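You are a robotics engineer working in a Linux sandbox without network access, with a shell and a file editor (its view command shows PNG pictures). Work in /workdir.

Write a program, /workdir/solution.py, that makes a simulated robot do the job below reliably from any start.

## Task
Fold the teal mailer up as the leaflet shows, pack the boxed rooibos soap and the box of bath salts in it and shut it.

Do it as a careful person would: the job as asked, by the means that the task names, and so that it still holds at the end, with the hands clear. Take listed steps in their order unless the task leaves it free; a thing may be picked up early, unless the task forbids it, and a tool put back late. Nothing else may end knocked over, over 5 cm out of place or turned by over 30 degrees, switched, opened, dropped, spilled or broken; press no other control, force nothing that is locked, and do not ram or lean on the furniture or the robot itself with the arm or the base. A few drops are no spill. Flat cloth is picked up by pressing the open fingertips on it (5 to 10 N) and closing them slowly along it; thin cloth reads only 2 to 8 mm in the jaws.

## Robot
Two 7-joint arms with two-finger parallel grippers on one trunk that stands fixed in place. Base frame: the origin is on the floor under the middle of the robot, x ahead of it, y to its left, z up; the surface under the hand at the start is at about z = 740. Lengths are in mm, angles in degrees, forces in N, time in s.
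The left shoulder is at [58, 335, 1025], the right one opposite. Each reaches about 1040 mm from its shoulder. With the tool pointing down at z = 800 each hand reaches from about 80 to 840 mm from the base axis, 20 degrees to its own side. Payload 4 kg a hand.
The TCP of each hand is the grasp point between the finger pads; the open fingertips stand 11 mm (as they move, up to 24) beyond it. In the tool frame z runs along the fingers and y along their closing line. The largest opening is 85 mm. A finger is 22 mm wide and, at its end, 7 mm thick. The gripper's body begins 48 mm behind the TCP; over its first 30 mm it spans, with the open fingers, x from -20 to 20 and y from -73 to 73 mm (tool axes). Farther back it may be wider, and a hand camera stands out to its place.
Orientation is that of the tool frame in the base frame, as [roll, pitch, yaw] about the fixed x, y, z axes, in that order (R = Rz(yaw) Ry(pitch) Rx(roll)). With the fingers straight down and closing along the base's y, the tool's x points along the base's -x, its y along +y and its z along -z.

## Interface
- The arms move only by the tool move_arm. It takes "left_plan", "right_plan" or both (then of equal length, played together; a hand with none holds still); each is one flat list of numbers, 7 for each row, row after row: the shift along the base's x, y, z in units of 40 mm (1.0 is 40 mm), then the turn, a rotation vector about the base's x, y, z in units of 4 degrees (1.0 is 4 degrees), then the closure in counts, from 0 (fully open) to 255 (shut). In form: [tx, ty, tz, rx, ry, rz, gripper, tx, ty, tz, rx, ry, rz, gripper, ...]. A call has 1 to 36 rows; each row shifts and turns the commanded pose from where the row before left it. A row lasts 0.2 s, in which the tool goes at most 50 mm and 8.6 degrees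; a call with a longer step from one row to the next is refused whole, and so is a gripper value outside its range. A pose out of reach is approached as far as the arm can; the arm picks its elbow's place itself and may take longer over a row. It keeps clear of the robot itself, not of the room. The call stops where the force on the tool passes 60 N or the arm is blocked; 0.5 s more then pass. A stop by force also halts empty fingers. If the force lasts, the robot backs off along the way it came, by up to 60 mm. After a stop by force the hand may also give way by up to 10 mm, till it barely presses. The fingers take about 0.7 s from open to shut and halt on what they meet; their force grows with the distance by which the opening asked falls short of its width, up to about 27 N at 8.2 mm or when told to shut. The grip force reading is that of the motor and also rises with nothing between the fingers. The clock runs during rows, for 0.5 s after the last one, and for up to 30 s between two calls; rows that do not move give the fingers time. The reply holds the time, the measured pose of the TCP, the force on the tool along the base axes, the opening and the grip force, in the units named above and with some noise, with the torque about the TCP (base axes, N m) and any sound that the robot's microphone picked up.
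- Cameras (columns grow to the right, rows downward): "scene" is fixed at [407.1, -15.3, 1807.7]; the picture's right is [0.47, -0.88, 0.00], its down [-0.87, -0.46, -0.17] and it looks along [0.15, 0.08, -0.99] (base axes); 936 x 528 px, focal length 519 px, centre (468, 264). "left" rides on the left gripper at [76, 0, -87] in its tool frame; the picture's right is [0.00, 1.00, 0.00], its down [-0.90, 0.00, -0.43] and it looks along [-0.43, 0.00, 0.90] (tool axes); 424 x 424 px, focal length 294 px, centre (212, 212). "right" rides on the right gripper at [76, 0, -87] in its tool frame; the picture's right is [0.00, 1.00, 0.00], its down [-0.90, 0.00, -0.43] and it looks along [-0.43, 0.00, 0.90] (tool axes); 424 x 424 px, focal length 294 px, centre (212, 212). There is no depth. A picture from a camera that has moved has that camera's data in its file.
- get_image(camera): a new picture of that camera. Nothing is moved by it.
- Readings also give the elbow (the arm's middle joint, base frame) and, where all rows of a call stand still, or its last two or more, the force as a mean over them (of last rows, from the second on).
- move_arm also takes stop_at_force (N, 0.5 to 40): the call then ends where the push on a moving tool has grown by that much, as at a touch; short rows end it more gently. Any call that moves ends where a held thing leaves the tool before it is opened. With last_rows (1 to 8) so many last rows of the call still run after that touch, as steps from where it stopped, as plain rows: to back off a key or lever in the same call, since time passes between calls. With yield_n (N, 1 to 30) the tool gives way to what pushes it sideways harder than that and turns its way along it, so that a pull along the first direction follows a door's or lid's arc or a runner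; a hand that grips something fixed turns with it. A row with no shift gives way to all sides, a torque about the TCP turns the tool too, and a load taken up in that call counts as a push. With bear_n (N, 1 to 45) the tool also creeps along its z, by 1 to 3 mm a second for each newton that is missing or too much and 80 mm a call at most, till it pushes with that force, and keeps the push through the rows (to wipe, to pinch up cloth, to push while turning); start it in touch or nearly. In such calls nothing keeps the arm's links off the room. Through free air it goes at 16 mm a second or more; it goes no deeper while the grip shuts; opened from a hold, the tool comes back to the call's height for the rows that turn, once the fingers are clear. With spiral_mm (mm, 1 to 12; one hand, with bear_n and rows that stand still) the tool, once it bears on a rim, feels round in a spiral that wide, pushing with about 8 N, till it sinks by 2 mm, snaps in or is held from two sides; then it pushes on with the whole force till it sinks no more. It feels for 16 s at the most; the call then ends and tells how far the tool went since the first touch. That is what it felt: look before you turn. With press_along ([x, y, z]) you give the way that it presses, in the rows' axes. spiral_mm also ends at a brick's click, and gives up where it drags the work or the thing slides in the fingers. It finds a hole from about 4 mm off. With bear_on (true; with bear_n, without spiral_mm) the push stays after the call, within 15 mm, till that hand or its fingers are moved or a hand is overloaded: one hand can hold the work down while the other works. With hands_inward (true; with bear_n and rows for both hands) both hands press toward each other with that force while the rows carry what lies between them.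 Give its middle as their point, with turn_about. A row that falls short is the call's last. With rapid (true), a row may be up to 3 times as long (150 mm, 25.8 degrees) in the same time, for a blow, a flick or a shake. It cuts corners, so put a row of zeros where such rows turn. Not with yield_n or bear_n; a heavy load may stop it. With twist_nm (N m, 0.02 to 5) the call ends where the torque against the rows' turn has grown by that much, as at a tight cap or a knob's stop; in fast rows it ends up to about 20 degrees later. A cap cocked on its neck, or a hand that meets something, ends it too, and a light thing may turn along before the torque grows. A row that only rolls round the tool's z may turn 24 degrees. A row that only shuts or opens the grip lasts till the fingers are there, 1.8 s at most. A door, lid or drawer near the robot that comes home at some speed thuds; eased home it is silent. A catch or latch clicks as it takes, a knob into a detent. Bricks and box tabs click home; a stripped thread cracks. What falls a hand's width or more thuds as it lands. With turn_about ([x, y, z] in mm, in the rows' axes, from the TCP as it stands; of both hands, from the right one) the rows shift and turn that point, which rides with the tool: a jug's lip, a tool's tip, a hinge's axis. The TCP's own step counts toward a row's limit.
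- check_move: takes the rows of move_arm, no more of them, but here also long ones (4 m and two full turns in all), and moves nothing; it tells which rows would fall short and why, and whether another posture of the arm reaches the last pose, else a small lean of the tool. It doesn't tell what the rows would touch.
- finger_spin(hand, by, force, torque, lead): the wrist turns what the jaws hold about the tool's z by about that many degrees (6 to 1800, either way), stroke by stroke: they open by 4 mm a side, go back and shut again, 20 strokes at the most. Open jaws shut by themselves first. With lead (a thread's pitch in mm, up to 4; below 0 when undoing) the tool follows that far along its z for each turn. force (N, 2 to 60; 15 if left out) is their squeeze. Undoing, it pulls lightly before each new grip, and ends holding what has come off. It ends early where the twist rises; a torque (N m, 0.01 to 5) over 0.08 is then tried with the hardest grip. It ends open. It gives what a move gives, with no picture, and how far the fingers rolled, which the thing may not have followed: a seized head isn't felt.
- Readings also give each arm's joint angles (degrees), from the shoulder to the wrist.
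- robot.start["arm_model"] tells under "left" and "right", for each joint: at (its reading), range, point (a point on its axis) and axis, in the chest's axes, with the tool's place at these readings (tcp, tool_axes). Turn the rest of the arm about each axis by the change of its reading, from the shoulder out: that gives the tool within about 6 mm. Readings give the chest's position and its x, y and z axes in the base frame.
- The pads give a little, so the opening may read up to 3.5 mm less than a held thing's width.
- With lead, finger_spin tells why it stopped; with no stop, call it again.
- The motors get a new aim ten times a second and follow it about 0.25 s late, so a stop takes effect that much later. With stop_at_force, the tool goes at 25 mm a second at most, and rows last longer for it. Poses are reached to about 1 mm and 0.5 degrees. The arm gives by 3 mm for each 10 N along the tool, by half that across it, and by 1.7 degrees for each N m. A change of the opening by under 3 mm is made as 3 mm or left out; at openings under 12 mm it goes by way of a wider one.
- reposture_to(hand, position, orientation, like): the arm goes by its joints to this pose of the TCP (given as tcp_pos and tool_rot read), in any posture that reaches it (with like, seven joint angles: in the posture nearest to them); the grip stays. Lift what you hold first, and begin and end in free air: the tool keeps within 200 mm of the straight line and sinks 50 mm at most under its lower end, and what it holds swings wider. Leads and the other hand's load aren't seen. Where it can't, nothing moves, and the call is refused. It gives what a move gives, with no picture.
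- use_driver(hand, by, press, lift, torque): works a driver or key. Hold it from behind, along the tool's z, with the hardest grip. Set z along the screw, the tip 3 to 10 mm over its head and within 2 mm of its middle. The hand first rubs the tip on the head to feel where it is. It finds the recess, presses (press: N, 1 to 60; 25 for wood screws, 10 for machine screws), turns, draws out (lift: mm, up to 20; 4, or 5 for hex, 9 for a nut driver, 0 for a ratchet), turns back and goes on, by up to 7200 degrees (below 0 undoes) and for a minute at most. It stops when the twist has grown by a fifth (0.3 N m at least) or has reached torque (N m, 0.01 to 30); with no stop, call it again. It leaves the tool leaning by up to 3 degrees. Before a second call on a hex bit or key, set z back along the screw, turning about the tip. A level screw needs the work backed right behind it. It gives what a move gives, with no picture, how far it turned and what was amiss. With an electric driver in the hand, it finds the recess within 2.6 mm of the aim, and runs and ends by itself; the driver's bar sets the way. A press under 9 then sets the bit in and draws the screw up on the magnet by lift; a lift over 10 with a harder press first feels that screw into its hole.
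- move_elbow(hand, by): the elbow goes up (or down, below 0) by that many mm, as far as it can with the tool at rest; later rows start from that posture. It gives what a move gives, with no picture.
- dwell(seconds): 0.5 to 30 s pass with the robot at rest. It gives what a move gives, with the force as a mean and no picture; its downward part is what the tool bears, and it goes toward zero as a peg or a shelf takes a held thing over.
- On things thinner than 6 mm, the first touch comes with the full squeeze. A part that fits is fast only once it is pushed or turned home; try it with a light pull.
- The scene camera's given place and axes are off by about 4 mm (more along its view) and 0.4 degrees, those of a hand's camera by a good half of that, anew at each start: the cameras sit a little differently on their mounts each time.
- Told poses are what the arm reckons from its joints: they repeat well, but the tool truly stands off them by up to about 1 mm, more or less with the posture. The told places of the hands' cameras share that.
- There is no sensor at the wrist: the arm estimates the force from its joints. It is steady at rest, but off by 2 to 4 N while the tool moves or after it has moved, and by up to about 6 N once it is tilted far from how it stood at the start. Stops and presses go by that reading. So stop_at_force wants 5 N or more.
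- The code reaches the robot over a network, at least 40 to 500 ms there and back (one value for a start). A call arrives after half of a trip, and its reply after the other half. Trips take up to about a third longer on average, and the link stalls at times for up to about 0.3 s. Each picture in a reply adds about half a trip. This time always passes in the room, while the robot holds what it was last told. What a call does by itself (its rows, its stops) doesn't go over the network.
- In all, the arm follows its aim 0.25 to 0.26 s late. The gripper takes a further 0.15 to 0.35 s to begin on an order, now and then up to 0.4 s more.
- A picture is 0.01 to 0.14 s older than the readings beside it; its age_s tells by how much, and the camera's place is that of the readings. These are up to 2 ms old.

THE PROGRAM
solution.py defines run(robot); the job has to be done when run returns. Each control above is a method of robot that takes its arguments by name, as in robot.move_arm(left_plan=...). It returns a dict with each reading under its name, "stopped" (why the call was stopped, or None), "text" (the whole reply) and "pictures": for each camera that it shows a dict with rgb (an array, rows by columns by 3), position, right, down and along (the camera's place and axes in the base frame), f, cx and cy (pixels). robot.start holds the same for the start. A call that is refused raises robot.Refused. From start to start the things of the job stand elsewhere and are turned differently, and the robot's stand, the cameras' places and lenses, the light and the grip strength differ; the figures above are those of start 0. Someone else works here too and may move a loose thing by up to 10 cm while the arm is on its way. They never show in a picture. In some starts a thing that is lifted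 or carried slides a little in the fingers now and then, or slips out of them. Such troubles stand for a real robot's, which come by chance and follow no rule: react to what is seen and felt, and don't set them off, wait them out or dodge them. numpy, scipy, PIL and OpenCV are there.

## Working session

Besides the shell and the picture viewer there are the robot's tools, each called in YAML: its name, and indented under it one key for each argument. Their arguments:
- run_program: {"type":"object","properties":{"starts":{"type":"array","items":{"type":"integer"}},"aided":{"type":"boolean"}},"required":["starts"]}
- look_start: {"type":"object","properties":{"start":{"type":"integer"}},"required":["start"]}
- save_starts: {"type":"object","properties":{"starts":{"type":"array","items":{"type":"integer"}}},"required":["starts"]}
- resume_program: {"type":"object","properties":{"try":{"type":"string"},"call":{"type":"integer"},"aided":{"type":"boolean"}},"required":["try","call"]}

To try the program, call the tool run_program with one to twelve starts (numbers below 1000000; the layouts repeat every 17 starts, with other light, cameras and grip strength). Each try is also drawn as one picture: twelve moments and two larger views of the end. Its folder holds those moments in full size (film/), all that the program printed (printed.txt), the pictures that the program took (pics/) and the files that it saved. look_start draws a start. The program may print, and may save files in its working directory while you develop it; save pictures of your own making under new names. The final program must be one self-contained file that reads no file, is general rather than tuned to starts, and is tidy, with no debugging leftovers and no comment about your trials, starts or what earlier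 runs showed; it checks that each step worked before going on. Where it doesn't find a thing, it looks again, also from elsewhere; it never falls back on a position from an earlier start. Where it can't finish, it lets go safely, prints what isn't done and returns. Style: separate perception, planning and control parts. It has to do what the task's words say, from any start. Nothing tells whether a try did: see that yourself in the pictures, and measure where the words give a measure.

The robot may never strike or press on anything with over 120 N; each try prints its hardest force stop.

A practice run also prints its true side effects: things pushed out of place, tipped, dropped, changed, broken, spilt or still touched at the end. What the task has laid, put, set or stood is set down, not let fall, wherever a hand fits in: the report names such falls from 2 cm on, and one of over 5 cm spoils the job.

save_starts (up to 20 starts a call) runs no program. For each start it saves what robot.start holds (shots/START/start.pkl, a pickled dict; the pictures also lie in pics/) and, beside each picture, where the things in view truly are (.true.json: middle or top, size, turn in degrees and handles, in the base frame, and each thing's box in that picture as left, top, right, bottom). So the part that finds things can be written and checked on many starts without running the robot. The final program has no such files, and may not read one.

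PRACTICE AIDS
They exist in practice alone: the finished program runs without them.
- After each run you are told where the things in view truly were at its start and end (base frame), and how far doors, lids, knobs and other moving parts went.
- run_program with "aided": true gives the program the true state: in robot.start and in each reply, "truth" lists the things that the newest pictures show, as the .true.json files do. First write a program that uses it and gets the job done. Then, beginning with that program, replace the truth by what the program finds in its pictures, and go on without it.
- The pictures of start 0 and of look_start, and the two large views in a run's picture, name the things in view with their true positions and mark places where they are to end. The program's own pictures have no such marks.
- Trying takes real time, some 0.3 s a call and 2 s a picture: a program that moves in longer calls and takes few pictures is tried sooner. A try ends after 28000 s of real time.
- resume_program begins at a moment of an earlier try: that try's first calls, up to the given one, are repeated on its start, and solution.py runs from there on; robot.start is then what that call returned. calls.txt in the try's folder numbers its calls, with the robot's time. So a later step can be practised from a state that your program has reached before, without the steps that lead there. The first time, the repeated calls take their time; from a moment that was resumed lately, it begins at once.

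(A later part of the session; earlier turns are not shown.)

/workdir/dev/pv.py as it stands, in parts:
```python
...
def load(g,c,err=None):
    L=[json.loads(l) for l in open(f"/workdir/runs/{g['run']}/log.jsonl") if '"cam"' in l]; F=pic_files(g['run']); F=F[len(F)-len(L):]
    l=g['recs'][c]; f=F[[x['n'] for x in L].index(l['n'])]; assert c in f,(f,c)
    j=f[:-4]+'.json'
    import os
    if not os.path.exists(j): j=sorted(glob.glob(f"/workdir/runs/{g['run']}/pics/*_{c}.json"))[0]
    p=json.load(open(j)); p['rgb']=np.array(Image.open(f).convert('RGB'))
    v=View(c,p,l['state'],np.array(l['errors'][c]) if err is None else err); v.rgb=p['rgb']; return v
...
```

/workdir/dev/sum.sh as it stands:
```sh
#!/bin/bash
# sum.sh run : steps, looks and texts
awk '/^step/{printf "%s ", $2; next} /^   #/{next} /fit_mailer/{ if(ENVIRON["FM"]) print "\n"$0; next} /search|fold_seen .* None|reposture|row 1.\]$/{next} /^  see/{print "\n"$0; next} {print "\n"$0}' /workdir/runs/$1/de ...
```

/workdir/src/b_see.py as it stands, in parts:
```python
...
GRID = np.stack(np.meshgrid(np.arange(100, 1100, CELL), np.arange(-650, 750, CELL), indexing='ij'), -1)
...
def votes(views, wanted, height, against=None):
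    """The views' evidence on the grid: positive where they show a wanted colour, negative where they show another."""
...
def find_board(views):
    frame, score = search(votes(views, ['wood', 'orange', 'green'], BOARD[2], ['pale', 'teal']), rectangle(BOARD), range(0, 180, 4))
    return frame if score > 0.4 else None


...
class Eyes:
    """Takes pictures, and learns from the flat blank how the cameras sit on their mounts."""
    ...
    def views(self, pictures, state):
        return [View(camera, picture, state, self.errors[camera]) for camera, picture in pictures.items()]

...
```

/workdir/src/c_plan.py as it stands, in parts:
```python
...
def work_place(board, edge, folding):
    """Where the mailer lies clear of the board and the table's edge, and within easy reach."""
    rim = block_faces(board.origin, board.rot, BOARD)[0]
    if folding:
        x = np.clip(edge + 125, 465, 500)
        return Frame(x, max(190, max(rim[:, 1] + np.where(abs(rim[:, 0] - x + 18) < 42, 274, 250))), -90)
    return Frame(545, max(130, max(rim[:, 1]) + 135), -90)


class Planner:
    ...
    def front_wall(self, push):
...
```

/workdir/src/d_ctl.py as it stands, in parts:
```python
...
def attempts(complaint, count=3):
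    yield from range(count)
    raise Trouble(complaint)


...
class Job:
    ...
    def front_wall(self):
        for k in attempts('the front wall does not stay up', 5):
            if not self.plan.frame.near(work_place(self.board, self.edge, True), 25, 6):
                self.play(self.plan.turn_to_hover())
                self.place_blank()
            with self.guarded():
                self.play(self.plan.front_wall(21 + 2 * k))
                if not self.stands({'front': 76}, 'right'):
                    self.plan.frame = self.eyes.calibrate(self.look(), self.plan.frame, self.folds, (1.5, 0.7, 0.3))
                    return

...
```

```bash
cd /workdir && cat dev/x7.py; cat dev/resume.py; cat dev/res.py; cat mk.sh; ls runs | tail -8; cat dev/brief.sh
```

```text
def custom(job, stages):
    def t():
        A=job.arms; P=job.plan; x=40; push=16; spot=(5,25); holder=tool(side=-25, yaw=270)
        def see():
            v=job.look('scene'); T=SPY.truth
            print('      true',off(true_frame(T),P.frame), [(t['centre'][2],t.get('now')) for n,t in T.items() if n in('teal mailer','teal mailer front wall')])
        def on_edge(a, force=0, back=0, lift=0):
            fore=5
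            out, normal = vec(0, -cos(a), sin(a)), vec(0, sin(a), cos(a))
            point = vec(x, -59 - back, 1.5+lift) + 62.5 * out - 1.5 * normal
            return P.push('right', P.frame.pose(point+42.5*vec(0,cos(fore),sin(fore)), tool(fore=fore,yaw=-90), 85), -force * out + min(4, a / 3) * normal)
        A.move(left=P.toward('left', P.above((-60, 25), holder, 90)), right=[on_edge(0,0,10,70)])
        A.raise_elbow('left')
        A.move(left=[P.above(spot, holder, 8), *P.press('left', spot, holder)],
                 right=[on_edge(0,0,8,15), 60, on_edge(0,0,8,-2), wait(0.6), on_edge(0, 0, 1, -2)])
        A.move(left=[12, P.brace('left', 0, -0.6 * push, 34)], right=[wait(0.2), 15, on_edge(0, push, 0,-2), wait(0.4)])
        see()
        P.felt('right', on_edge(0), (0, 1, 0))
        for a,lap in ((0,2),(3,1),(4.5,1),(6,1),(7.5,1),(9,1),(10.5,1),(12,1),(15,1),(18,1),(24,1),(30,1),(36,1)):
            A.move(right=[15,on_edge(a,push,0,-lap),wait(0.4)]); see()
    return [('t',t)]
Arms.let_go=lambda s:None
RESUME=None
"""usage: res.py [try call] : writes dev/resume.py"""
import sys,json,os
R=None
if len(sys.argv)>1:
    t,c=sys.argv[1],int(sys.argv[2]); R=dict(call=c)
    L=[json.loads(l) for l in open(f'/workdir/runs/{t}/log.jsonl')]; A=[l for l in L if l['n']<=c]; B=[l for l in L if l['n']>c]
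    R.update({k:v for k,v in A[-1].items() if k not in('truth','state')})
    if B and 'cam' in A[-1]: R.update({k:B[0][k] for k in('frame','folds','doubt','errors','board')})
open('/workdir/dev/resume.py','w').write(f'RESUME={R!r}\n'); print(R and {k:R[k] for k in('n','frame','folds')})
#!/bin/bash
cd /workdir
if [ "$1" = final ]; then cat src/a_geo.py src/b_see.py src/c_plan.py src/d_ctl.py > solution.py
else cat src/a_geo.py src/b_see.py src/c_plan.py src/d_ctl.py dev/model.py dev/resume.py dev/log.py "$@" > solution.py; fi
python3 -m py_compile solution.py; date
074_start175
075_start180
075_start181
075_start182
075_start183
076_start183
077_start183
078_start183
#!/bin/bash
# brief.sh run... : steps, angles and unusual texts
for r in "$@"; do echo "== $r"; W=400 /workdir/dev/sum.sh $r | grep -v -E 'find_board|fit_carton|find_carton .* err \[|as much as was asked|left the tool' | sed -E "s/ \[\]$//; s/^ see #[0-9]+ .*\[\('soap.*//; s/^ fit_held (\[[^]]*\]) share ([0-9.]+) true \(\((\[[^]]*\]).*/held \1 \2 \3/; s/ TXT [0-9]+ \['heard: click, click'\]/CLICK/; s/ see (#[0-9]+)/\1/" | tr '\n' ' ' | tr -s ' ' | fold -w 3000; echo; done
```

```bash
cd /workdir && cat runs/078*/dev.txt | cut -c1-260 | tail -40; sed -n 218,236p src/c_plan.py; cat dev/log.py
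```

```text
   #20 t=41.9 l [-60.6  25.   94.3] e [-0.5 -0.1 -0.3] F [-0.5  1.2  1.6] w 0.0 [  4  35  20 105 -44  57 -47]
   #20 t=41.9 r [ 38.9 -89.7  74.1] e [-1.1 -0.5  0.4] F [ 0.4 -1.7  1.4] w 85.1 [ 53  48 -12  76  16  55  20]
   #21 t=42.8 l [-60.7  25.   94.3] e [-0.6 -0.1 -0.3] F [-0.4  1.3  1.7] w 0.0 [  4  35  20 105 -44  57 -47]
  TXT 21 ['left hand out of reach, approached as far as the arm can: row 1']
   #22 t=44.9 l [ 4.3 25.1  6.8] e [-0.5  4.  17.3] F [-3.7 -4.1 37.2] w 0.0 [  8  44  13 110 -57  42 -40]
   #22 t=44.9 r [ 40.1 -80.8   2.1] e [ 0.1 -0.6  0.4] F [ 0.8 -0.8  0.5] w 85.1 [ 52  55 -10  77  18  47  19]
   #23 t=47.1 l [ 4.3 25.   6.8] e [-1.2 10.3 18.3] F [ 0.3  6.3 36. ] w 0.0 [  7  44  12 111 -58  41 -38]
   #23 t=47.1 r [ 38.8 -78.8   2.1] e [ -2.3 -12.5  -1.9] F [  1.  -16.1   0.9] w 85.5 [ 52  56 -11  76  17  49  21]
  see #24  []
      true [-0.7  3.7] 0.6 [(741.0, None), (742.0, 0.3)]
   #25 t=48.4 r [ 38.8 -79.4   2.1] e [ -2.3 -13.2  -1.9] F [  0.9 -17.1   1.4] w 85.5 [ 52  56 -12  76  17  49  21]
  see #26  []
      true [-0.7  3.1] 0.6 [(741.0, None), (742.0, 0.3)]
   #27 t=49.9 r [ 38.8 -79.4   2.3] e [ -2.3 -13.4  -6.1] F [ -1.  -16.4  -4.7] w 85.5 [ 52  56 -11  76  17  48  21]
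  see #28  []
      true [-0.7  3.1] 0.6 [(741.0, None), (742.0, 0.3)]
   #29 t=51.3 r [ 38.8 -79.4   2.5] e [ -2.3 -13.5  -7.6] F [ -2.1 -15.7  -8. ] w 85.5 [ 52  56 -11  76  18  48  20]
  see #30  []
      true [-0.7  3.1] 0.6 [(741.0, None), (742.0, 0.3)]
   #31 t=52.4 r [ 39.3 -74.2   4.9] e [-1.8 -8.5 -6.7] F [ 0.1 -0.1  0.9] w 85.1 [ 52  55 -11  76  18  48  20]
  TXT 31 ['stopped in row 3 (left hand): the force on the tool passed its limit at 60 N (the readings are from after the stop); the commanded pose is now the measured one']
Stopped: stopped in row 3 (left hand): the force on the tool passed its limit at 60 N (the readings are from after the stop); the commanded pose is now the measured one. Not done: t.
        s = SIDE[hand]
        spot, attitude = (30 * s, -8 - 4 * s), tool(side=18 * s, yaw=-270 * s)
        yield go({hand: [self.above(spot, attitude, 90)]})
        yield elbow_up(hand)
        yield go({hand: [self.above(spot, attitude, 8), *self.press(hand, spot, attitude)]})

    # A side is creased at its far end, pinched there and stood up, then rolled over the ears till its tabs click home.

    def crease_side(self, hand, push):
        s, holder = SIDE[hand], OTHER[hand]

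        def on_end(a, force=0, r=61.5, lift=0):
            lean = -a / 4
            out, normal = vec(s * cos(a), 0, sin(a)), vec(-s * sin(a), 0, cos(a))
            point = vec(168 * s, -3, 1.5 + min(1.5, a / 15)) + r * out - 1.5 * normal
            tip = point + 11 * vec(s * cos(lean), 0, -sin(lean)) - 2 * vec(s * sin(lean), 0, cos(lean))
            tip[2] = max(tip[2], -0.7) + lift
            return self.push(hand, self.frame.pose(tip, tool(side=s * lean, yaw=-270 * s)), -force * out + min(1.5, a / 3) * normal)


# ---- development aids
import json,sys,pickle,time,os
np.set_printoptions(precision=1,suppress=True,linewidth=200)
MID={'front ear':(121.2,-89.2),'back ear':(121.2,89.2),'outer wall':(130,0),'wall top':(164.8,0),'inner wall':(199.1,0),'lid wing':(110.3,180.1),'lid':(0,179.5),'tuck flap':(0,264.9),'front wall':(0,-90.4),'back wall':(0,90.6)}
def true_frame(T):
    M={'front wall':(0,-59),'back wall':(0,59),'left outer wall':(-98.2,0),'right outer wall':(98.2,0)}
    a=[];b=[]
    for n,p in M.items():
        if 'teal mailer '+n in T: a.append(p); b.append(T['teal mailer '+n]['pivot'][:2])
    if 'teal mailer' in T: a.append((0,0)); b.append(T['teal mailer']['centre'][:2])
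    for n,t in T.items():
        if 'now' in t and t['centre'][2]<742.5 and n.startswith('teal'):
            k=n[12:]; sg=-1 if 'left' in k else 1; c=MID[k.replace('left ','').replace('right ','')]
            a.append((sg*c[0],c[1])); b.append(t['centre'][:2])
    if len(a)<2: return None
    a=np.array(a)@[1,1j]; b=np.array(b)@[1,1j]; r=np.sum((b-b.mean())*np.conj(a-a.mean())); r/=abs(r); o=b.mean()-r*a.mean()
    return Frame(o.real,o.imag,np.degrees(np.angle(r)))
class Spy:
    def __init__(s,robot):
        s.robot=robot; s.Refused=robot.Refused; s.start=dict(robot.start); s.n=RESUME['call'] if RESUME else 0; s.job=None; s.truth={}; s.note(robot.start); s.was=None
        if 'left_tcp_pos' not in s.start: s.start.update(robot.dwell(seconds=0.5)); s.n+=1
        if 'arm_model' not in s.start: s.start['arm_model']=ARM_MODEL
    def note(s,r):
        if r.get('truth'): s.truth={x['name']:x for x in r['truth']}
    def save(s,**k):
        J=s.job
        with open('log.jsonl','a') as f: f.write(json.dumps(dict(n=s.n,frame=[*J.plan.frame.origin[:2],J.plan.frame.yaw],folds=J.folds,doubt=J.eyes.doubt,errors={c:list(e) for c,e in J.eyes.errors.items()},
            board=J.board and [*J.board.origin[:2],J.board.yaw],edge=J.edge,held=J.plan.held and [list(J.plan.held[0]),list(J.plan.held[1].as_quat()),0],
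            aim={h:[list(a[0]),list(a[1].as_quat()),float(a[2])] for h,a in J.arms.aim.items()},**k),default=float)+'\n')
    def tell(s,r,hands):
        J=s.job; A=J.arms; F=J.plan.frame; old=A.state; A.state=r; i=F.rot.inv()
        for h in hands:
            print(f"   #{s.n} t={r['time_s']} {h[0]}",F.local(A.tip(h)),'e',i.apply(A.measured(h)[0]-A.aim[h][0]),'F',i.apply(r[h+'_contact_force']),'w',A.opening(h),np.round(r[h+'_joint angles']).astype(int))
        A.state=old
        extra=[l[:200] for l in r['text'].split('\n') if l and not l.startswith(('left_','right_','chest','time_s','left joints','right joints','stops so far'))]
        if extra: print('  TXT',s.n,extra)
    def move_arm(s,**k):
        s.n+=1; r=s.robot.move_arm(**k); s.tell(r,[h for h in HANDS if h+'_plan' in k]); s.save(stopped=bool(r['stopped'])); return r
    def reposture_to(s,**k):
        s.n+=1; r=s.robot.reposture_to(**k); print('   reposture'); s.tell(r,[k['hand']]); return r
    def move_elbow(s,**k):
        s.n+=1; r=s.robot.move_elbow(**k); s.tell(r,[k['hand']]); return r
    def get_image(s,camera):
        s.n+=1; r=s.robot.get_image(camera=camera); s.note(r)
        s.save(cam=camera,truth=r.get('truth'),state={k:v for k,v in s.job.arms.state.items() if k.startswith(('left_','right_'))}); return r
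    def __getattr__(s,k): return getattr(s.robot,k)
    def angles(s):
        sh=lambda n:''.join(w[0] for w in n.split()[2:]) if n.split()[2]!='lid' else 'lid'
        return ' '.join(f"{sh(n)}={t['now']:.0f}" for n,t in sorted(s.truth.items()) if 'now' in t and n.startswith('teal') and abs(t['now'])>1.5)
SPY=None; TAIL=1
def off(F,T): return f"{T.local(F.origin)[:2]} {(F.yaw-T.yaw+90)%180-90:.1f}" if T and F else None
NAMES={'soap':'boxed rooibos soap','salts':'box of bath salts'}
def spy_on():
    g=globals()
    def wrap(name,after):
        f=g[name]
        def w(*a,**k):
            t=time.process_time(); r=f(*a,**k); print('  ',name,after(r,*a,**k),'%.1fs'%(time.process_time()-t)); return r
        g[name]=w
    wrap('fit_mailer',lambda r,v,F,*a:f"{[x.camera[0] for x in v]} was {off(F,true_frame(SPY.truth))} now {off(r[0],true_frame(SPY.truth))} share {r[1]:.2f} moved {off(r[0],F)}")
    wrap('search',lambda r,*a,**k:'%.2f'%r[1])
    wrap('fold_seen',lambda r,v,F,folds,name,least:f"{name} {r}")
    def cf(name):
        t=SPY.truth.get(NAMES[name]); return t and Frame(*t['centre'][:2],t['yaw'])
    wrap('find_carton',lambda r,v,name,al:f"{name} {r and r.origin[:2]} err {off(r,cf(name))}")
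    wrap('fit_carton',lambda r,v,name,F,foot:f"{name} foot {foot} err {off(r[0],cf(name))} share {r[1]:.2f}")
    def held(r,v,name,foot,rot):
        t=SPY.truth.get(NAMES[name]); return f"{r[0]} share {r[1]:.2f} true {t and (rot.inv().apply(t['centre']-foot)-[0,0,t['size'][2]/2],t['tilt'])}"
    wrap('fit_held',held)
    wrap('find_board',lambda r,v:r and (r.origin[:2],r.yaw))
    play=Arms.play
    def p(s,step):
        print('step',getattr(step,'__name__','-'),f'#{SPY.n}'); return play(s,step)
    Arms.play=p
    look=Eyes.look
    def l(s,state,cams):
        r=look(s,state,cams); F=SPY.job.plan.frame
        print(f'  see #{SPY.n}',SPY.angles(),[(n,F.local(SPY.truth[m]['centre']),round(SPY.truth[m]['yaw']-F.yaw),SPY.truth[m]['tilt']) for n,m in NAMES.items() if m in SPY.truth and 'left outer' in SPY.job.folds]); return r
    Eyes.look=l
    init=Job.__init__
    def i(s,robot):
        init(s,robot); SPY.job=s
        if RESUME and 'aim' in RESUME:
            R=RESUME; s.plan.frame=Frame(*R['frame']); s.folds=R['folds']; s.eyes.doubt=R['doubt']; s.eyes.errors={c:np.array(e) for c,e in R['errors'].items()}
            s.board=R['board'] and Frame(*R['board']); s.edge=R['edge']; pose=lambda a:(np.array(a[0]),Rot.from_quat(a[1]),a[2]); s.plan.held=R['held'] and pose(R['held'])
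            s.arms.aim={h:pose(a) for h,a in R['aim'].items()}
            if R.get('stopped'): s.arms.settle(HANDS)
    Job.__init__=i
    stages=Job.stages
    Job.stages=lambda s:(g['custom'](s,stages(s)) if 'custom' in g else stages(s))
_run=run
def run(robot):
    global SPY
    SPY=Spy(robot); spy_on(); out=sys.stdout; sys.stdout=open('dev.txt','w',buffering=1)
    try: _run(SPY)
    finally: sys.stdout=out; print(''.join(open('dev.txt').readlines()[-TAIL:])[:160*TAIL])
```

```bash
cd /workdir && python3 - <<'E'
import json,glob
for d in sorted(glob.glob('runs/07[2-5]*')):
    try:
        L=[json.loads(l) for l in open(d+'/log.jsonl')]
        print(d,L[-1]['edge'],L[-1]['board'])
    except Exception as e: print(d,e)
E
sed -e 's/spot=(5,25)/spot=(0,-22)/; s/0.6 \* push/0.8 * push/' dev/x7.py > dev/x8.py; python3 dev/res.py 075_start183 19; ./mk.sh dev/x8.py
```

```text
runs/072_start177 300.0 [532.0, -282.0, 68]
runs/073_start170 396.0 [608.0, -150.0, 120]
runs/073_start171 348.0 [580.0, -238.0, 112]
runs/073_start173 304.0 [496.0, -234.0, 48]
runs/073_start175 400.0 [556.0, -110.0, 72]
runs/074_start175 400.0 [556.0, -110.0, 72]
runs/075_start180 316.0 [524.0, -306.0, 92]
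runs/075_start181 348.0 [496.0, -162.0, 12]
runs/075_start182 344.0 [584.0, -298.0, 136]
runs/075_start183 348.0 [484.0, -166.0, 4]
{'n': 19, 'frame': [472.0236010841954, 199.33968298868893, -90.23288467206478], 'folds': {'front': 9.399999999999999}}
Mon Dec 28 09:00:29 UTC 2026
```

resume_program:
  try: "075_start183"
  call: 19
  aided: true

```text
start 183: the program ran to its end; ended at 66 s after 31 calls; force stops 0; side effects: gift mailer is still touched; gift mailer front is still touched; picture: runs/079_start183/film.png
truly, at the start (base frame, mm): teal mailer middle [504.0, 238.0, 741.0], turned -123.0 degrees; boxed rooibos soap middle [488.0, -211.0, 757.0], turned 2.0 degrees; teal mailer inside top [508.0, 236.0, 743.0], turned -123.0 degrees; box of bath salts middle [484.0, -119.0, 757.0], turned 2.0 degrees; teal mailer front wall middle [429.0, 287.0, 741.0], turned to 0.0 degrees (shut 90.0, open 0.0); teal mailer back wall middle [580.0, 189.0, 741.0], turned to -0.0 degrees (shut 90.0, open 0.0); teal mailer right outer wall middle [433.0, 129.0, 741.0], turned to -0.0 degrees (shut 90.0, open 0.0); teal mailer right front ear middle [363.0, 185.0, 741.0], turned to -0.0 degrees (shut 90.0, open 0.0); teal mailer left outer wall middle [575.0, 347.0, 741.0], turned to -0.0 degrees (shut 90.0, open 0.0); teal mailer left front ear middle [496.0, 388.0, 741.0], turned to -0.0 degrees (shut 90.0, open 0.0); teal mailer right back ear middle [513.0, 88.0, 741.0], turned to 0.0 degrees (shut 90.0, open 0.0); teal mailer right wall top middle [414.0, 100.0, 741.0], turned to 0.0 degrees (shut 90.0, open 0.0); teal mailer left back ear middle [645.0, 291.0, 741.0], turned to 0.0 degrees (shut 90.0, open 0.0); teal mailer left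 wall top middle [594.0, 376.0, 741.0], turned to 0.0 degrees (shut 90.0, open 0.0); teal mailer right inner wall middle [396.0, 71.0, 741.0], turned to 0.0 degrees (shut 90.0, open 0.0); teal mailer lid middle [655.0, 140.0, 741.0], turned to -0.0 degrees (shut 90.0, open 0.0)
truly, at the end (base frame, mm): teal mailer middle [476.0, 200.0, 741.0], turned -89.0 degrees; boxed rooibos soap middle [488.0, -211.0, 757.0], turned 2.0 degrees; box of bath salts middle [484.0, -119.0, 757.0], turned 2.0 degrees; teal mailer front wall middle [391.0, 199.0, 758.0], turned to 32.2 degrees (shut 90.0, open 0.0); teal mailer right front ear middle [393.0, 78.0, 758.0], turned to 0.0 degrees (shut 90.0, open 0.0); teal mailer back wall middle [567.0, 201.0, 742.0], turned to 0.1 degrees (shut 90.0, open 0.0); teal mailer right outer wall middle [477.0, 70.0, 742.0], turned to 0.4 degrees (shut 90.0, open 0.0); teal mailer left outer wall middle [475.0, 330.0, 742.0], turned to 0.5 degrees (shut 90.0, open 0.0); teal mailer left front ear middle [390.0, 320.0, 758.0], turned to 0.3 degrees (shut 90.0, open 0.0); teal mailer right wall top middle [478.0, 35.0, 742.0], turned to -0.0 degrees (shut 90.0, open 0.0); teal mailer left wall top middle [474.0, 365.0, 742.0], turned to 0.0 degrees (shut 90.0, open 0.0); teal mailer left back ear middle [564.0, 322.0, 742.0], turned to 0.2 degrees (shut 90.0, open 0.0); teal mailer right back ear middle [567.0, 80.0, 742.0], turned to 0.6 degrees (shut 90.0, open 0.0); teal mailer right inner wall middle [478.0, 1.0, 742.0], turned to -0.0 degrees (shut 90.0, open 0.0); teal mailer left inner wall middle [474.0, 399.0, 742.0], turned to -0.0 degrees (shut 90.0, open 0.0); teal mailer lid middle [655.0, 202.0, 742.0], turned to -0.2 degrees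 (shut 90.0, open 0.0)
truly, parts that move: teal mailer front wall turns from 90 (shut) to 0 (open) degrees: 0 at the start, 0 to 32.2 on the way, 32.2 at the end; teal mailer back wall turns from 90 (shut) to 0 (open) degrees: -0 at the start, -0 to 0.2 on the way, 0.1 at the end; teal mailer right outer wall turns from 90 (shut) to 0 (open) degrees: -0 at the start, -0 to 0.5 on the way, 0.4 at the end; teal mailer right front ear turns from 90 (shut) to 0 (open) degrees: -0 at the start, -0 to -0 on the way, 0 at the end; teal mailer left outer wall turns from 90 (shut) to 0 (open) degrees: -0 at the start, -0 to 0.5 on the way, 0.5 at the end; teal mailer left front ear turns from 90 (shut) to 0 (open) degrees: -0 at the start, -0 to 0.3 on the way, 0.3 at the end; teal mailer right back ear turns from 90 (shut) to 0 (open) degrees: 0 at the start, 0 to 0.6 on the way, 0.6 at the end; teal mailer right wall top turns from 90 (shut) to 0 (open) degrees: 0 at the start, 0 to 0 on the way, -0 at the end
The mailer is folded, packed and shut.
```

```bash
cd /workdir && cat runs/079*/dev.txt | grep -v '  see' | cut -c1-200 | tail -40
```

```text
   #20 t=41.9 l [-60.6  25.   94.3] e [-0.5 -0.1 -0.3] F [-0.5  1.2  1.6] w 0.0 [  4  35  20 105 -44  57 -47]
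   #20 t=41.9 r [ 38.9 -89.7  74.1] e [-1.1 -0.5  0.4] F [ 0.4 -1.7  1.4] w 85.1 [ 53  48 -12  76  16  55  20]
   #21 t=42.8 l [-60.7  25.   94.3] e [-0.6 -0.1 -0.3] F [-0.4  1.3  1.7] w 0.0 [  4  35  20 105 -44  57 -47]
  TXT 21 ['left hand out of reach, approached as far as the arm can: row 1']
   #22 t=44.9 l [ -0.4 -21.7   6.7] e [-0.3  4.2 17.2] F [-2.2 -3.9 41.8] w 0.0 [  6  41  11 119 -61  38 -32]
   #22 t=44.9 r [ 39.9 -80.8   2.3] e [-0.1 -0.6  0.6] F [ 0.8 -0.9  0.8] w 85.1 [ 52  55 -10  77  18  47  19]
   #23 t=47.1 l [ -0.4 -21.7   6.7] e [-1.3 11.6 17. ] F [-1.1  8.5 37.2] w 0.0 [  5  41  10 120 -63  36 -30]
   #23 t=47.1 r [ 39.4 -75.2   3.2] e [-1.7 -8.9 -0.8] F [  0.9 -13.9   1.7] w 85.5 [ 51  56 -11  75  17  49  21]
      true [-0.7  3.7] 0.6 [(741.0, None), (742.0, 0.3)]
   #25 t=48.6 r [ 39.3 -79.2   3.2] e [ -1.9 -13.1  -0.8] F [  2.  -18.3   3.1] w 85.5 [ 51  56 -11  75  17  49  21]
      true [-0.7 -0.4] 0.6 [(741.0, None), (742.0, 0.3)]
   #27 t=50.1 r [ 39.3 -78.8   5.8] e [ -1.8 -12.7  -2.6] F [  0.4 -16.9  -0.6] w 85.5 [ 51  56 -12  75  17  49  21]
      true [-0.7 -0.4] 0.6 [(741.0, None), (743.0, 2.6)]
   #29 t=51.5 r [ 39.3 -78.6   7.3] e [ -1.8 -12.6  -2.8] F [  0.2 -16.5  -0.5] w 85.5 [ 51  55 -12  75  17  49  21]
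      true [-0.7 -0.3] 0.7 [(741.0, None), (744.0, 4.1)]
   #31 t=52.8 r [ 39.4 -78.6   9. ] e [ -1.7 -12.8  -2.8] F [  0.3 -16.5   0.1] w 85.5 [ 51  55 -12  75  17  50  21]
      true [-0.7 -0.4] 0.7 [(741.0, None), (745.0, 5.8)]
   #33 t=54.1 r [ 39.5 -78.3  10.5] e [ -1.6 -12.7  -3. ] F [ -0.2 -16.1   0.7] w 85.5 [ 51  55 -12  75  17  50  21]
      true [-0.7 -0.4] 0.7 [(741.0, None), (745.0, 7.2)]
   #35 t=55.5 r [ 39.6 -77.9  12.6] e [ -1.5 -12.6  -2.6] F [  0.5 -15.5  -0.3] w 85.5 [ 51  55 -12  75  17  50  22]
      true [-0.6 -0.3] 0.8 [(741.0, None), (746.0, 8.8)]
   #37 t=56.8 r [ 39.4 -77.7  14.1] e [ -1.8 -12.7  -2.8] F [  0.4 -15.6  -1.1] w 85.5 [ 51  55 -12  75  17  50  22]
      true [-0.7 -0.3] 0.8 [(741.0, None), (747.0, 10.4)]
   #39 t=58.1 r [ 39.5 -77.2  15.9] e [ -1.7 -12.6  -2.6] F [  1.4 -15.6   0.9] w 85.5 [ 51  55 -12  75  17  50  22]
      true [-0.7 -0.3] 0.8 [(741.0, None), (748.0, 12.2)]
   #41 t=59.5 r [ 39.8 -76.5  18.3] e [ -1.6 -12.4  -2.8] F [  2.3 -16.    1.3] w 85.5 [ 51  55 -12  74  17  51  22]
      true [-0.7 -0.2] 0.8 [(741.0, None), (749.0, 14.4)]
   #43 t=60.8 r [ 39.5 -75.8  21.6] e [ -2.1 -12.5  -2.1] F [ -0.  -16.1   2.8] w 85.5 [ 51  54 -12  74  17  51  22]
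      true [-0.7 -0.2] 0.8 [(741.0, None), (751.0, 17.5)]
   #45 t=62.3 r [ 39.5 -73.3  27.7] e [ -2.5 -11.8  -0.9] F [  2.7 -14.8   4. ] w 85.5 [ 51  54 -12  74  17  52  22]
      true [-0.7 -0.2] 0.8 [(741.0, None), (754.0, 23.3)]
   #47 t=63.9 r [ 39.5 -71.2  32.1] e [ -2.8 -12.   -1.2] F [  0.5 -14.8   1.1] w 85.5 [ 50  54 -12  73  17  53  23]
      true [-0.7 -0.2] 0.8 [(741.0, None), (756.0, 27.9)]
   #49 t=65.4 r [ 39.3 -68.5  36.7] e [ -3.3 -12.1  -1. ] F [  1.1 -15.5   3.8] w 85.5 [ 50  53 -12  73  17  53  23]
      true [-0.7 -0.1] 0.8 [(741.0, None), (758.0, 32.2)]
The mailer is folded, packed and shut.
```

```bash
cd /workdir && cat src/b_see.py
```

```text
# ---------------------------------------------------------------- shapes

CARD = 3.0
BOARD = vec(130, 180, 8)
CARTONS = {'soap': ('orange', vec(82, 52, 19)), 'salts': ('green', vec(100, 46, 18))}


def dense(corners, step=5.0):
    """Points along the rim of a polygon."""
    corners = np.array(corners, float)
    return np.vstack([np.linspace(a, b, int(np.linalg.norm(b - a) / step) + 1, endpoint=False)
                      for a, b in zip(corners, np.roll(corners, -1, 0))])


def lay_out():
    """The blank's panels: their parent, the way out from the crease, the crease's distance and the rim."""
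    def across(half):
        return half + [(-x, y) for x, y in half[::-1]]

    tuck = [(82.5, 236.6)] + [(60.5 + 22 * cos(a), 271 + 22 * sin(a)) for a in range(0, 91, 15)]
    notch = [(11 * cos(a), 11 * sin(a) - 121.5) for a in (0, 30, 60)]
    ear = [(95, 119.5), (123, 117.5), (149.5, 104), (149.5, 66), (146, 62), (95, 62)]
    wing = [(87.3, 124), (100, 128.5), (110, 136), (125, 153), (141, 177), (141, 211), (87.3, 229)]
    panels = {'floor': (None, (0, 1), 0, across([(98.2, -59), (98.2, 59)])),
              'front': ('floor', (0, -1), 59, across([(95, -59), (95, -121.5)] + notch)),
              'back': ('floor', (0, 1), 59, across([(95, 59), (95, 122)])),
              'lid': ('back', (0, 1), 122, across([(87.3, 122), (87.3, 236.6)])),
              'tuck': ('lid', (0, 1), 236.6, across(tuck))}
    for side, s in SIDE.items():
        for name, parent, crease, rim in (
                ('front ear', 'front', 95, [(x, -y) for x, y in ear]), ('back ear', 'back', 95, ear), ('wing', 'lid', 87.3, wing),
                ('outer', 'floor', 98.2, [(98.2, -60), (161.3, -60), (161.3, 60), (98.2, 60)]),
                ('top', side + ' outer', 161.3, [(161.3, -57), (168, -57), (168, 57), (161.3, 57)]),
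                ('inner', side + ' top', 168, [(168, -56.5), (229.5, -53), (229.5, 53), (168, 56.5)])):
            panels[f'{side} {name}'] = parent, (s, 0), crease, [(s * x, y) for x, y in rim]
    return {name: (parent, vec(*out, 0), crease, dense([(x, y, CARD / 2) for x, y in rim]))
            for name, (parent, out, crease, rim) in panels.items()}


PANELS = lay_out()


def mailer_faces(frame, folds, eye):
    """The rims of those faces of the mailer that are turned toward eye; folds gives the creases' angles."""
    placed, faces = {None: (frame.rot.as_matrix(), frame.origin)}, []
    for name, (parent, out, crease, rim) in PANELS.items():
        rot, shift = placed[parent]
        if folds.get(name):
            pivot = out * crease + UP * CARD / 2
            step = Rot.from_rotvec(np.cross(out, UP) * np.radians(folds[name])).as_matrix()
            rot, shift = rot @ step, shift + rot @ (pivot - step @ pivot)
        placed[name] = rot, shift
        points, normal = rim @ rot.T + shift, rot[:, 2]
        faces.append(points + normal * np.sign(normal @ (eye - points[0])) * CARD / 2)
    return faces


def block_faces(foot, rot, size):
    """The rims of the top and the sides of a block; foot is the middle of its underside."""
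    ring = size[:2] / 2 * np.array([(1, 1), (-1, 1), (-1, -1), (1, -1)])
    low, high = ([(x, y, z) for x, y in ring] for z in (0, size[2]))
    return [foot + rot.apply(dense(face, 3)) for face in [high] + [[low[k - 1], low[k], high[k], high[k - 1]] for k in range(4)]]


# ---------------------------------------------------------------- perception

CAMERAS = {'scene': (4.0, 0.4), 'left': (2.5, 0.25), 'right': (2.5, 0.25)}
HUES = {'teal': (158, 205, 0.27), 'green': (85, 158, 0.2), 'orange': (5, 27, 0.27), 'wood': (27, 50, 0.2)}
CELL = 4.0
GRID = np.stack(np.meshgrid(np.arange(100, 1100, CELL), np.arange(-650, 750, CELL), indexing='ij'), -1)


def disc(radius):
    return cv2.getStructuringElement(cv2.MORPH_ELLIPSE, (2 * int(radius) + 1,) * 2)


def grown(mask, radius):
    return cv2.dilate(mask.astype(np.uint8), disc(radius)) > 0


def closed(mask, radius):
    return ~grown(~grown(mask, radius), radius)


def opened(mask, radius):
    return grown(~grown(~mask, radius), radius)


def filled(mask):
    """Every patch of a mask, filled out to its convex hull."""
    result = np.zeros(mask.shape, np.uint8)
    for rim in cv2.findContours(closed(mask, 2).astype(np.uint8), cv2.RETR_EXTERNAL, cv2.CHAIN_APPROX_SIMPLE)[0]:
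        cv2.fillConvexPoly(result, cv2.convexHull(rim), 1)
    return result > 0


def robot_balls(state):
    """Balls (centre, radius) that cover both arms."""
    balls = []
    for hand in HANDS:
        tcp, elbow = np.array(state[hand + '_tcp_pos']), np.array(state[hand + '_elbow'])
        rot = Rot.from_euler('xyz', state[hand + '_tool_rot'], degrees=True)
        half, wrist = state[hand + '_opening'] / 2, tcp - rot.apply(310 * UP)
        parts = [((x, s * y, z), r) for s in (-1, 1) for x in (-5, 5)
                 for y, z, r in ((half + 4, tip_reach(2 * half) - 5, 10), (half + 5, 5, 11), (half + 8, -8, 14), (half * 0.8 + 16, -24, 20),
                                 (half * 0.5 + 30, -42, 24), (half * 0.2 + 42, -60, 24))]
        parts += [((0, 0, -66), 26), ((76, 0, -100), 30), ((40, 0, -115), 30), ((0, 0, -105), 42)]
        balls += [(tcp + rot.apply(p), r) for p, r in parts]
        for a, b, r in ((tcp - rot.apply(140 * UP), wrist, 58), (wrist, elbow, 78), (elbow, SHOULDER[hand], 90)):
            balls += [(p, r) for p in np.linspace(a, b, 12)]
    return balls


class View:
    """A picture with its camera's place, sorted into colours; free marks what the robot doesn't hide."""

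    def __init__(self, camera, picture, state, error):
        self.camera = camera
        self.told = np.array(picture['position'], float), np.array([picture[k] for k in ('right', 'down', 'along')], float)
        self.focal, self.centre = picture['f'], vec(picture['cx'], picture['cy']) - 0.5
        rgb = cv2.GaussianBlur(np.asarray(picture['rgb'], np.float32), (0, 0), 0.7)
        self.shape = rgb.shape[:2]
        self.correct(error)
        self.free = ~self.cover(robot_balls(state))
        plain = (np.ptp(rgb, axis=2) < 0.25 * rgb[..., 1]) & (rgb[..., 1] > 70)
        if plain.mean() > 0.02:
            white = np.median(rgb[plain] / rgb[plain][:, 1:2], axis=0)
            rgb = rgb / white
        hue, depth, value = cv2.split(cv2.cvtColor(rgb + 6, cv2.COLOR_RGB2HSV))
        self.colours = {name: (hue > low) & (hue < high) & (depth > least) for name, (low, high, least) in HUES.items()}
        self.colours['pale'] = (depth < 0.14) & (value > 0.5 * np.percentile(value, 90))

    def correct(self, error):
        """Take the camera to sit off its told place by error (mm and degrees, in its own axes)."""
        self.error = error
        self.eye = self.told[0] + error[:3] @ self.told[1]
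        self.axes = Rot.from_rotvec(np.radians(error[3:])).as_matrix() @ self.told[1]

    def project(self, points):
        p = (points - self.eye) @ self.axes.T
        depth = np.maximum(p[..., 2], 10)
        return self.centre + self.focal * p[..., :2] / depth[..., None], depth

    def sample(self, image, pixels):
        return map_coordinates(np.asarray(image, np.float32), [pixels[..., 1], pixels[..., 0]], order=1)

    def draw(self, faces):
        mask = np.zeros(self.shape, np.uint8)
        for face in faces:
            pixels, depth = self.project(face)
            if (depth > 10).sum() > 2:
                cv2.fillPoly(mask, [np.round(pixels[depth > 10] * 16).astype(np.int32)], 1, shift=4)
        return mask > 0

    def cover(self, balls):
        rims = []
        for centre, radius in balls:
            ray = centre - self.eye
            if np.linalg.norm(ray) > radius + 5:
                across = np.linalg.svd(ray[None])[2][1:]
                rims.append(centre + radius * np.array([(cos(a), sin(a)) for a in range(0, 360, 20)]) @ across)
        return self.draw(rims)

    def from_above(self, image, height):
        """An image as it lies on the grid at a height over the table, zero where the robot hides it."""
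        pixels, depth = self.project(np.dstack([GRID, np.full(GRID.shape[:2], TABLE + height)]))
        return self.sample(image * self.free, pixels) * (depth > 10)


def search(evidence, outline, yaws, band=4):
    """Where a flat shape best covers the positive evidence on the grid, with negative evidence round it.
    outline(yaw) gives its faces about the origin. Returns its frame and the share that is borne out."""
    reach = int(max(np.linalg.norm(face[:, :2], axis=1).max() for face in outline(yaws[0])) / CELL) + band + 2
    evidence = cv2.copyMakeBorder(np.clip(evidence, -1, 1).astype(np.float32), *[reach] * 4, cv2.BORDER_CONSTANT, value=0)
    best = None, -np.inf
    for yaw in yaws:
        shape = np.zeros((2 * reach + 1,) * 2, np.uint8)
        for face in outline(yaw):
            cv2.fillPoly(shape, [np.round((face[:, 1::-1] / CELL + reach) * 16).astype(np.int32)], 1, shift=4)
        around = grown(shape, band) & (shape == 0)
        scores = cv2.matchTemplate(evidence, (0.5 * shape / shape.sum() - 0.5 * around / around.sum()).astype(np.float32), cv2.TM_CCORR)
        at = np.unravel_index(scores.argmax(), scores.shape)
        if scores[at] > best[1]:
            best = Frame(*GRID[at], yaw), scores[at]
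    return best


def align(views, masks, shape, spread, scales=(8, 3, 1.2)):
    """Fit a shape's outline to the rims of masks. shape(x, view) gives its faces for the unknowns x, which are
    near zero within spread. Returns x and the share of the visible outline that then lies on the rims."""
    fields = [(distance_transform_edt(~m) - distance_transform_edt(m) + m - 0.5).astype(np.float32) for m in masks]
    x = np.zeros(len(spread))

    def outline(view):
        faces = shape(x, view)
        pixels, depth = view.project(np.vstack(faces))
        slit = max(1, min(8, 2.5 * view.focal / np.median(depth)))
        rim = grown(~closed(view.draw(faces), slit), 2) & ~grown(~view.free, 2)
        rim[:4] = rim[-4:] = rim[:, :4] = rim[:, -4:] = False
        return (view.sample(rim, pixels) > 0.5) & (depth > 40)

    def gaps(x):
        found = []
        for view, field, keep in zip(views, fields, kept):
            pixels, depth = view.project(np.vstack(shape(x, view))[keep])
            pixels = np.clip(pixels, 0, np.array(view.shape[::-1]) - 1)
            found.append(view.sample(field, pixels) / np.maximum(view.focal / depth, 1))
        return np.concatenate(found)

    for scale in scales:
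        kept = [outline(view) for view in views]
        if sum(map(np.sum, kept)) < 25:
            return x, 0.0
        for _ in range(4):
            gap = gaps(x)
            slope = np.array([(gaps(x + d) - gap) / d.sum() for d in np.diag(np.minimum(spread, 1) * 0.2)]).T
            weight = 1 / (1 + (gap / scale) ** 2) ** 2 / (4 * scale)
            x = x - np.linalg.solve((slope.T * weight) @ slope + np.diag(1 / spread ** 2), slope.T @ (weight * gap) + x / spread ** 2)
    return x, np.mean(abs(gaps(x)) < 2.5)


def votes(views, wanted, height, against=None):
    """The views' evidence on the grid: positive where they show a wanted colour, negative where they show another."""
    total = 0
    for view in views:
        yes = np.any([view.colours[c] for c in wanted], 0)
        no = ~yes if against is None else np.any([view.colours[c] for c in against], 0)
        total = total + view.from_above(yes * 1.0 - no, height)
    return total


def rectangle(size):
    return lambda yaw: block_faces(np.zeros(3), turn('z', yaw), size)[:1]


def find_blank(views):
    frame, score = search(votes(views, ['teal'], CARD), lambda yaw: [turn('z', yaw).apply(p[3]) for p in PANELS.values()], range(-270, 90, 3))
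    return frame if score > 0.5 else None


def find_mailer(view, near, folds):
    """Search the scene camera's view for the partly folded mailer."""
    def outline(yaw):
        faces = mailer_faces(Frame(*near.origin[:2], yaw), folds, view.eye)
        return [view.eye + (face - view.eye) * (TABLE - view.eye[2]) / (face[:, 2:] - view.eye[2]) - near.origin for face in faces]

    evidence = np.where(np.linalg.norm(GRID - near.origin[:2], axis=2) < 420, votes([view], ['teal'], 0), -1)
    return search(evidence, outline, near.yaw + np.arange(-45, 46, 3))[0]


def fit_mailer(views, frame, folds, spread, doubt=1.0):
    """Refine the mailer's frame (within spread) along with its folds and the cameras' errors (the scene camera's
    within doubt times their usual size). Returns the frame and the share of the outline that agrees with it."""
    errors = [view.error for view in views]

    def shape(x, view):
        k = views.index(view)
        view.correct(errors[k] + x[3 + len(folds):].reshape(-1, 6)[k])
        return mailer_faces(frame.moved(*x[:3]), dict(zip(folds, x[3:3 + len(folds)] + list(folds.values()))), view.eye)

    loose = [1 if angle == 90 or name == 'lid' else 4 for name, angle in folds.items()]
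    spread = np.concatenate([spread, loose] + [np.repeat(CAMERAS[view.camera], 3) * (doubt if view.camera == 'scene' else 1) for view in views])
    x, share = align(views, [closed(view.colours['teal'], 1) for view in views], shape, spread)
    return frame.moved(*x[:3]), share


def fold_seen(views, frame, folds, name, least):
    """The angle of a fold where the pictures show it to be under least, else None."""
    angles, against = np.append(np.arange(least, -5, -10)[::-1], np.arange(least + 5, 101, 5)), []
    for angle in angles:
        area = 0
        for view in views:
            shape = view.draw(mailer_faces(frame, {**folds, name: angle}, view.eye))
            wrong = np.where(shape, view.colours['pale'], view.colours['teal']) & view.free
            area += wrong.sum() * (np.linalg.norm(frame.origin - view.eye) / view.focal) ** 2
        against.append(area)
    against = np.array(against)
    return angles[against.argmin()] if against[angles >= least].min() - against.min() > 400 else None


def find_board(views):
    frame, score = search(votes(views, ['wood', 'orange', 'green'], BOARD[2], ['pale', 'teal']), rectangle(BOARD), range(0, 180, 4))
    return frame if score > 0.4 else None


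def table_edge(views):
    """How far ahead the table top begins."""
    top = np.clip(votes(views, ['pale', 'teal'], 0), -1, 1)[:, abs(GRID[0, :, 1] - 100) < 400].sum(1)
    return GRID[np.argmax(np.cumsum(-top[:150])), 0, 0]


def footprint(frame):
    """The part of the grid that the folded mailer stands on."""
    cells = frame.local(np.dstack([GRID, GRID[..., 0]]).reshape(-1, 3))
    return (abs(cells[:, :2]) < (100, 61)).all(1).reshape(GRID.shape[:2])


def carton_mask(view, colour, faces, margin):
    """The coloured rim of a carton with the label inside it, as far as it lies near these faces."""
    near = grown(view.draw(faces), min(40, margin * view.focal / np.linalg.norm(faces[0].mean(0) - view.eye)))
    mask = opened(view.colours[colour] & near & view.free, view.camera != 'scene')
    hull = np.zeros(view.shape, np.uint8)
    if mask.any():
        cv2.fillConvexPoly(hull, cv2.convexHull(cv2.findNonZero(mask.astype(np.uint8))), 1)
    return hull > 0


def find_carton(views, name, allowed):
    """Search the allowed part of the grid for a carton that lies flat. Returns its frame, or None."""
    colour, size = CARTONS[name]
    evidence = sum(view.from_above(2.0 * filled(view.colours[colour] & view.free) - 1, size[2] + 4) for view in views)
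    frame, score = search(np.where(allowed, evidence, -1), rectangle(size), range(0, 180, 5), band=3)
    return frame if score > 0.55 else None


def fit_carton(views, name, frame, foot):
    """Refine the frame of a carton that lies foot above the table. Returns it and the share that agrees."""
    colour, size = CARTONS[name]

    def shape(x, view=None):
        at = frame.moved(*x)
        return block_faces(at.origin + foot * UP, at.rot, size)

    x, share = align(views, [carton_mask(view, colour, shape((0, 0, 0)), 9) for view in views], shape, vec(10, 10, 8), (4, 1.5))
    return frame.moved(*x), share


def fit_held(view, name, foot, rot):
    """How far a held carton has slid along its length and upward, and how far it is tipped."""
    colour, size = CARTONS[name]

    def shape(x, view=None):
        return block_faces(foot + rot.apply((x[0], 0, x[1])), rot * turn('y', x[2]), size)

    return align([view], [carton_mask(view, colour, shape((0, 0, 0)), 14)], shape, vec(8, 3, 4), (6, 3, 1.5))


class Eyes:
    """Takes pictures, and learns from the flat blank how the cameras sit on their mounts."""

    def __init__(self, robot):
        self.robot = robot
        self.errors = {camera: np.zeros(6) for camera in CAMERAS}
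        self.doubt = 1.0

    def views(self, pictures, state):
        return [View(camera, picture, state, self.errors[camera]) for camera, picture in pictures.items()]

    def look(self, state, cameras):
        return self.views({camera: self.robot.get_image(camera=camera)['pictures'][camera] for camera in cameras}, state)

    def calibrate(self, views, frame, folds, spread):
        """frame is where the fingers take the blank to be; returns it as the cameras amend it."""
        for view in views:
            view.correct(np.zeros(6))
        frame = fit_mailer(views, frame, folds, spread)[0]
        self.errors.update({view.camera: view.error for view in views})
        self.doubt = 0.07
        return frame
```

```bash
cd /workdir && cat > dev/edge2.py <<'E'
import pickle,sys
src=''.join(open(f'src/{n}.py').read() for n in('a_geo','b_see','c_plan'))
exec(src)
for k in range(17):
    s=pickle.load(open(f'shots/{k}/start.pkl','rb'))
    E=Eyes(None); views=E.views(s['pictures'],s)
    v=np.clip(votes(views, ['pale', 'teal'], 0), -1, 1)
    out=[]
    for c,w in((100,400),(-350,120),(-100,120),(170,120),(170,250),(420,120)):
        top=v[:, abs(GRID[0,:,1]-c)<w].sum(1); out.append(int(GRID[np.argmax(np.cumsum(-top[:150])),0,0]))
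    b=find_board(views); 
    print(k,out, b and work_place(b,out[0],True).origin[:2])
E
python3 dev/edge2.py
```

```text
0 [400, 400, 400, 400, 400, 400] [500.         201.29165125]
1 [344, 348, 348, 344, 344, 344] [469. 190.]
2 [392, 400, 400, 392, 392, 392] [500.         264.49809414]
3 [300, 296, 300, 300, 300, 300] [465. 190.]
4 [292, 292, 292, 292, 292, 288] [465.         239.01757089]
5 [408, 408, 400, 408, 408, 400] [500.         253.63020305]
6 [300, 300, 300, 296, 296, 300] [465. 190.]
7 [292, 292, 292, 292, 292, 292] [465. 190.]
8 [400, 396, 396, 400, 400, 400] [500. 190.]
9 [308, 308, 308, 308, 308, 308] [465. 190.]
10 [300, 300, 300, 300, 300, 300] [465. 190.]
11 [344, 348, 344, 340, 340, 340] [469.         206.49042223]
12 [348, 100, 348, 332, 348, 352] [473. 190.]
13 [348, 348, 348, 352, 352, 352] [473. 198.]
14 [396, 396, 400, 396, 396, 396] [500. 190.]
15 [300, 304, 300, 296, 296, 296] [465. 190.]
16 [400, 404, 400, 396, 400, 400] [500. 190.]
```

```bash
cd /workdir && python3 - <<'E'
p='src/c_plan.py'; s=open(p).read()
s=s.replace('''    """Where the mailer lies clear of the board and the table's edge, and within easy reach."""''','''    """Where the mailer lies clear of the board and within easy reach. For folding, the finger that lifts the front wall
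    must not catch on the table's edge: either it has room on the table, or the wall juts out."""''')
s=s.replace("x = np.clip(edge + 125, 465, 500)","x = max(465, edge + 140) if edge < 370 else min(500, edge + 104)")
open(p,'w').write(s)
p='src/d_ctl.py'; s=open(p).read()
s=s.replace("attempts('the front wall does not stay up', 5)","attempts('the front wall does not stay up', 4)").replace("self.edge, True), 25, 6)","self.edge, True), 12, 6)").replace("front_wall(21 + 2 * k)","front_wall(20 + 2 * k)")
open(p,'w').write(s)
E
python3 dev/res.py; ./mk.sh
```

```text
None
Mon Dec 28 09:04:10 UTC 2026
```

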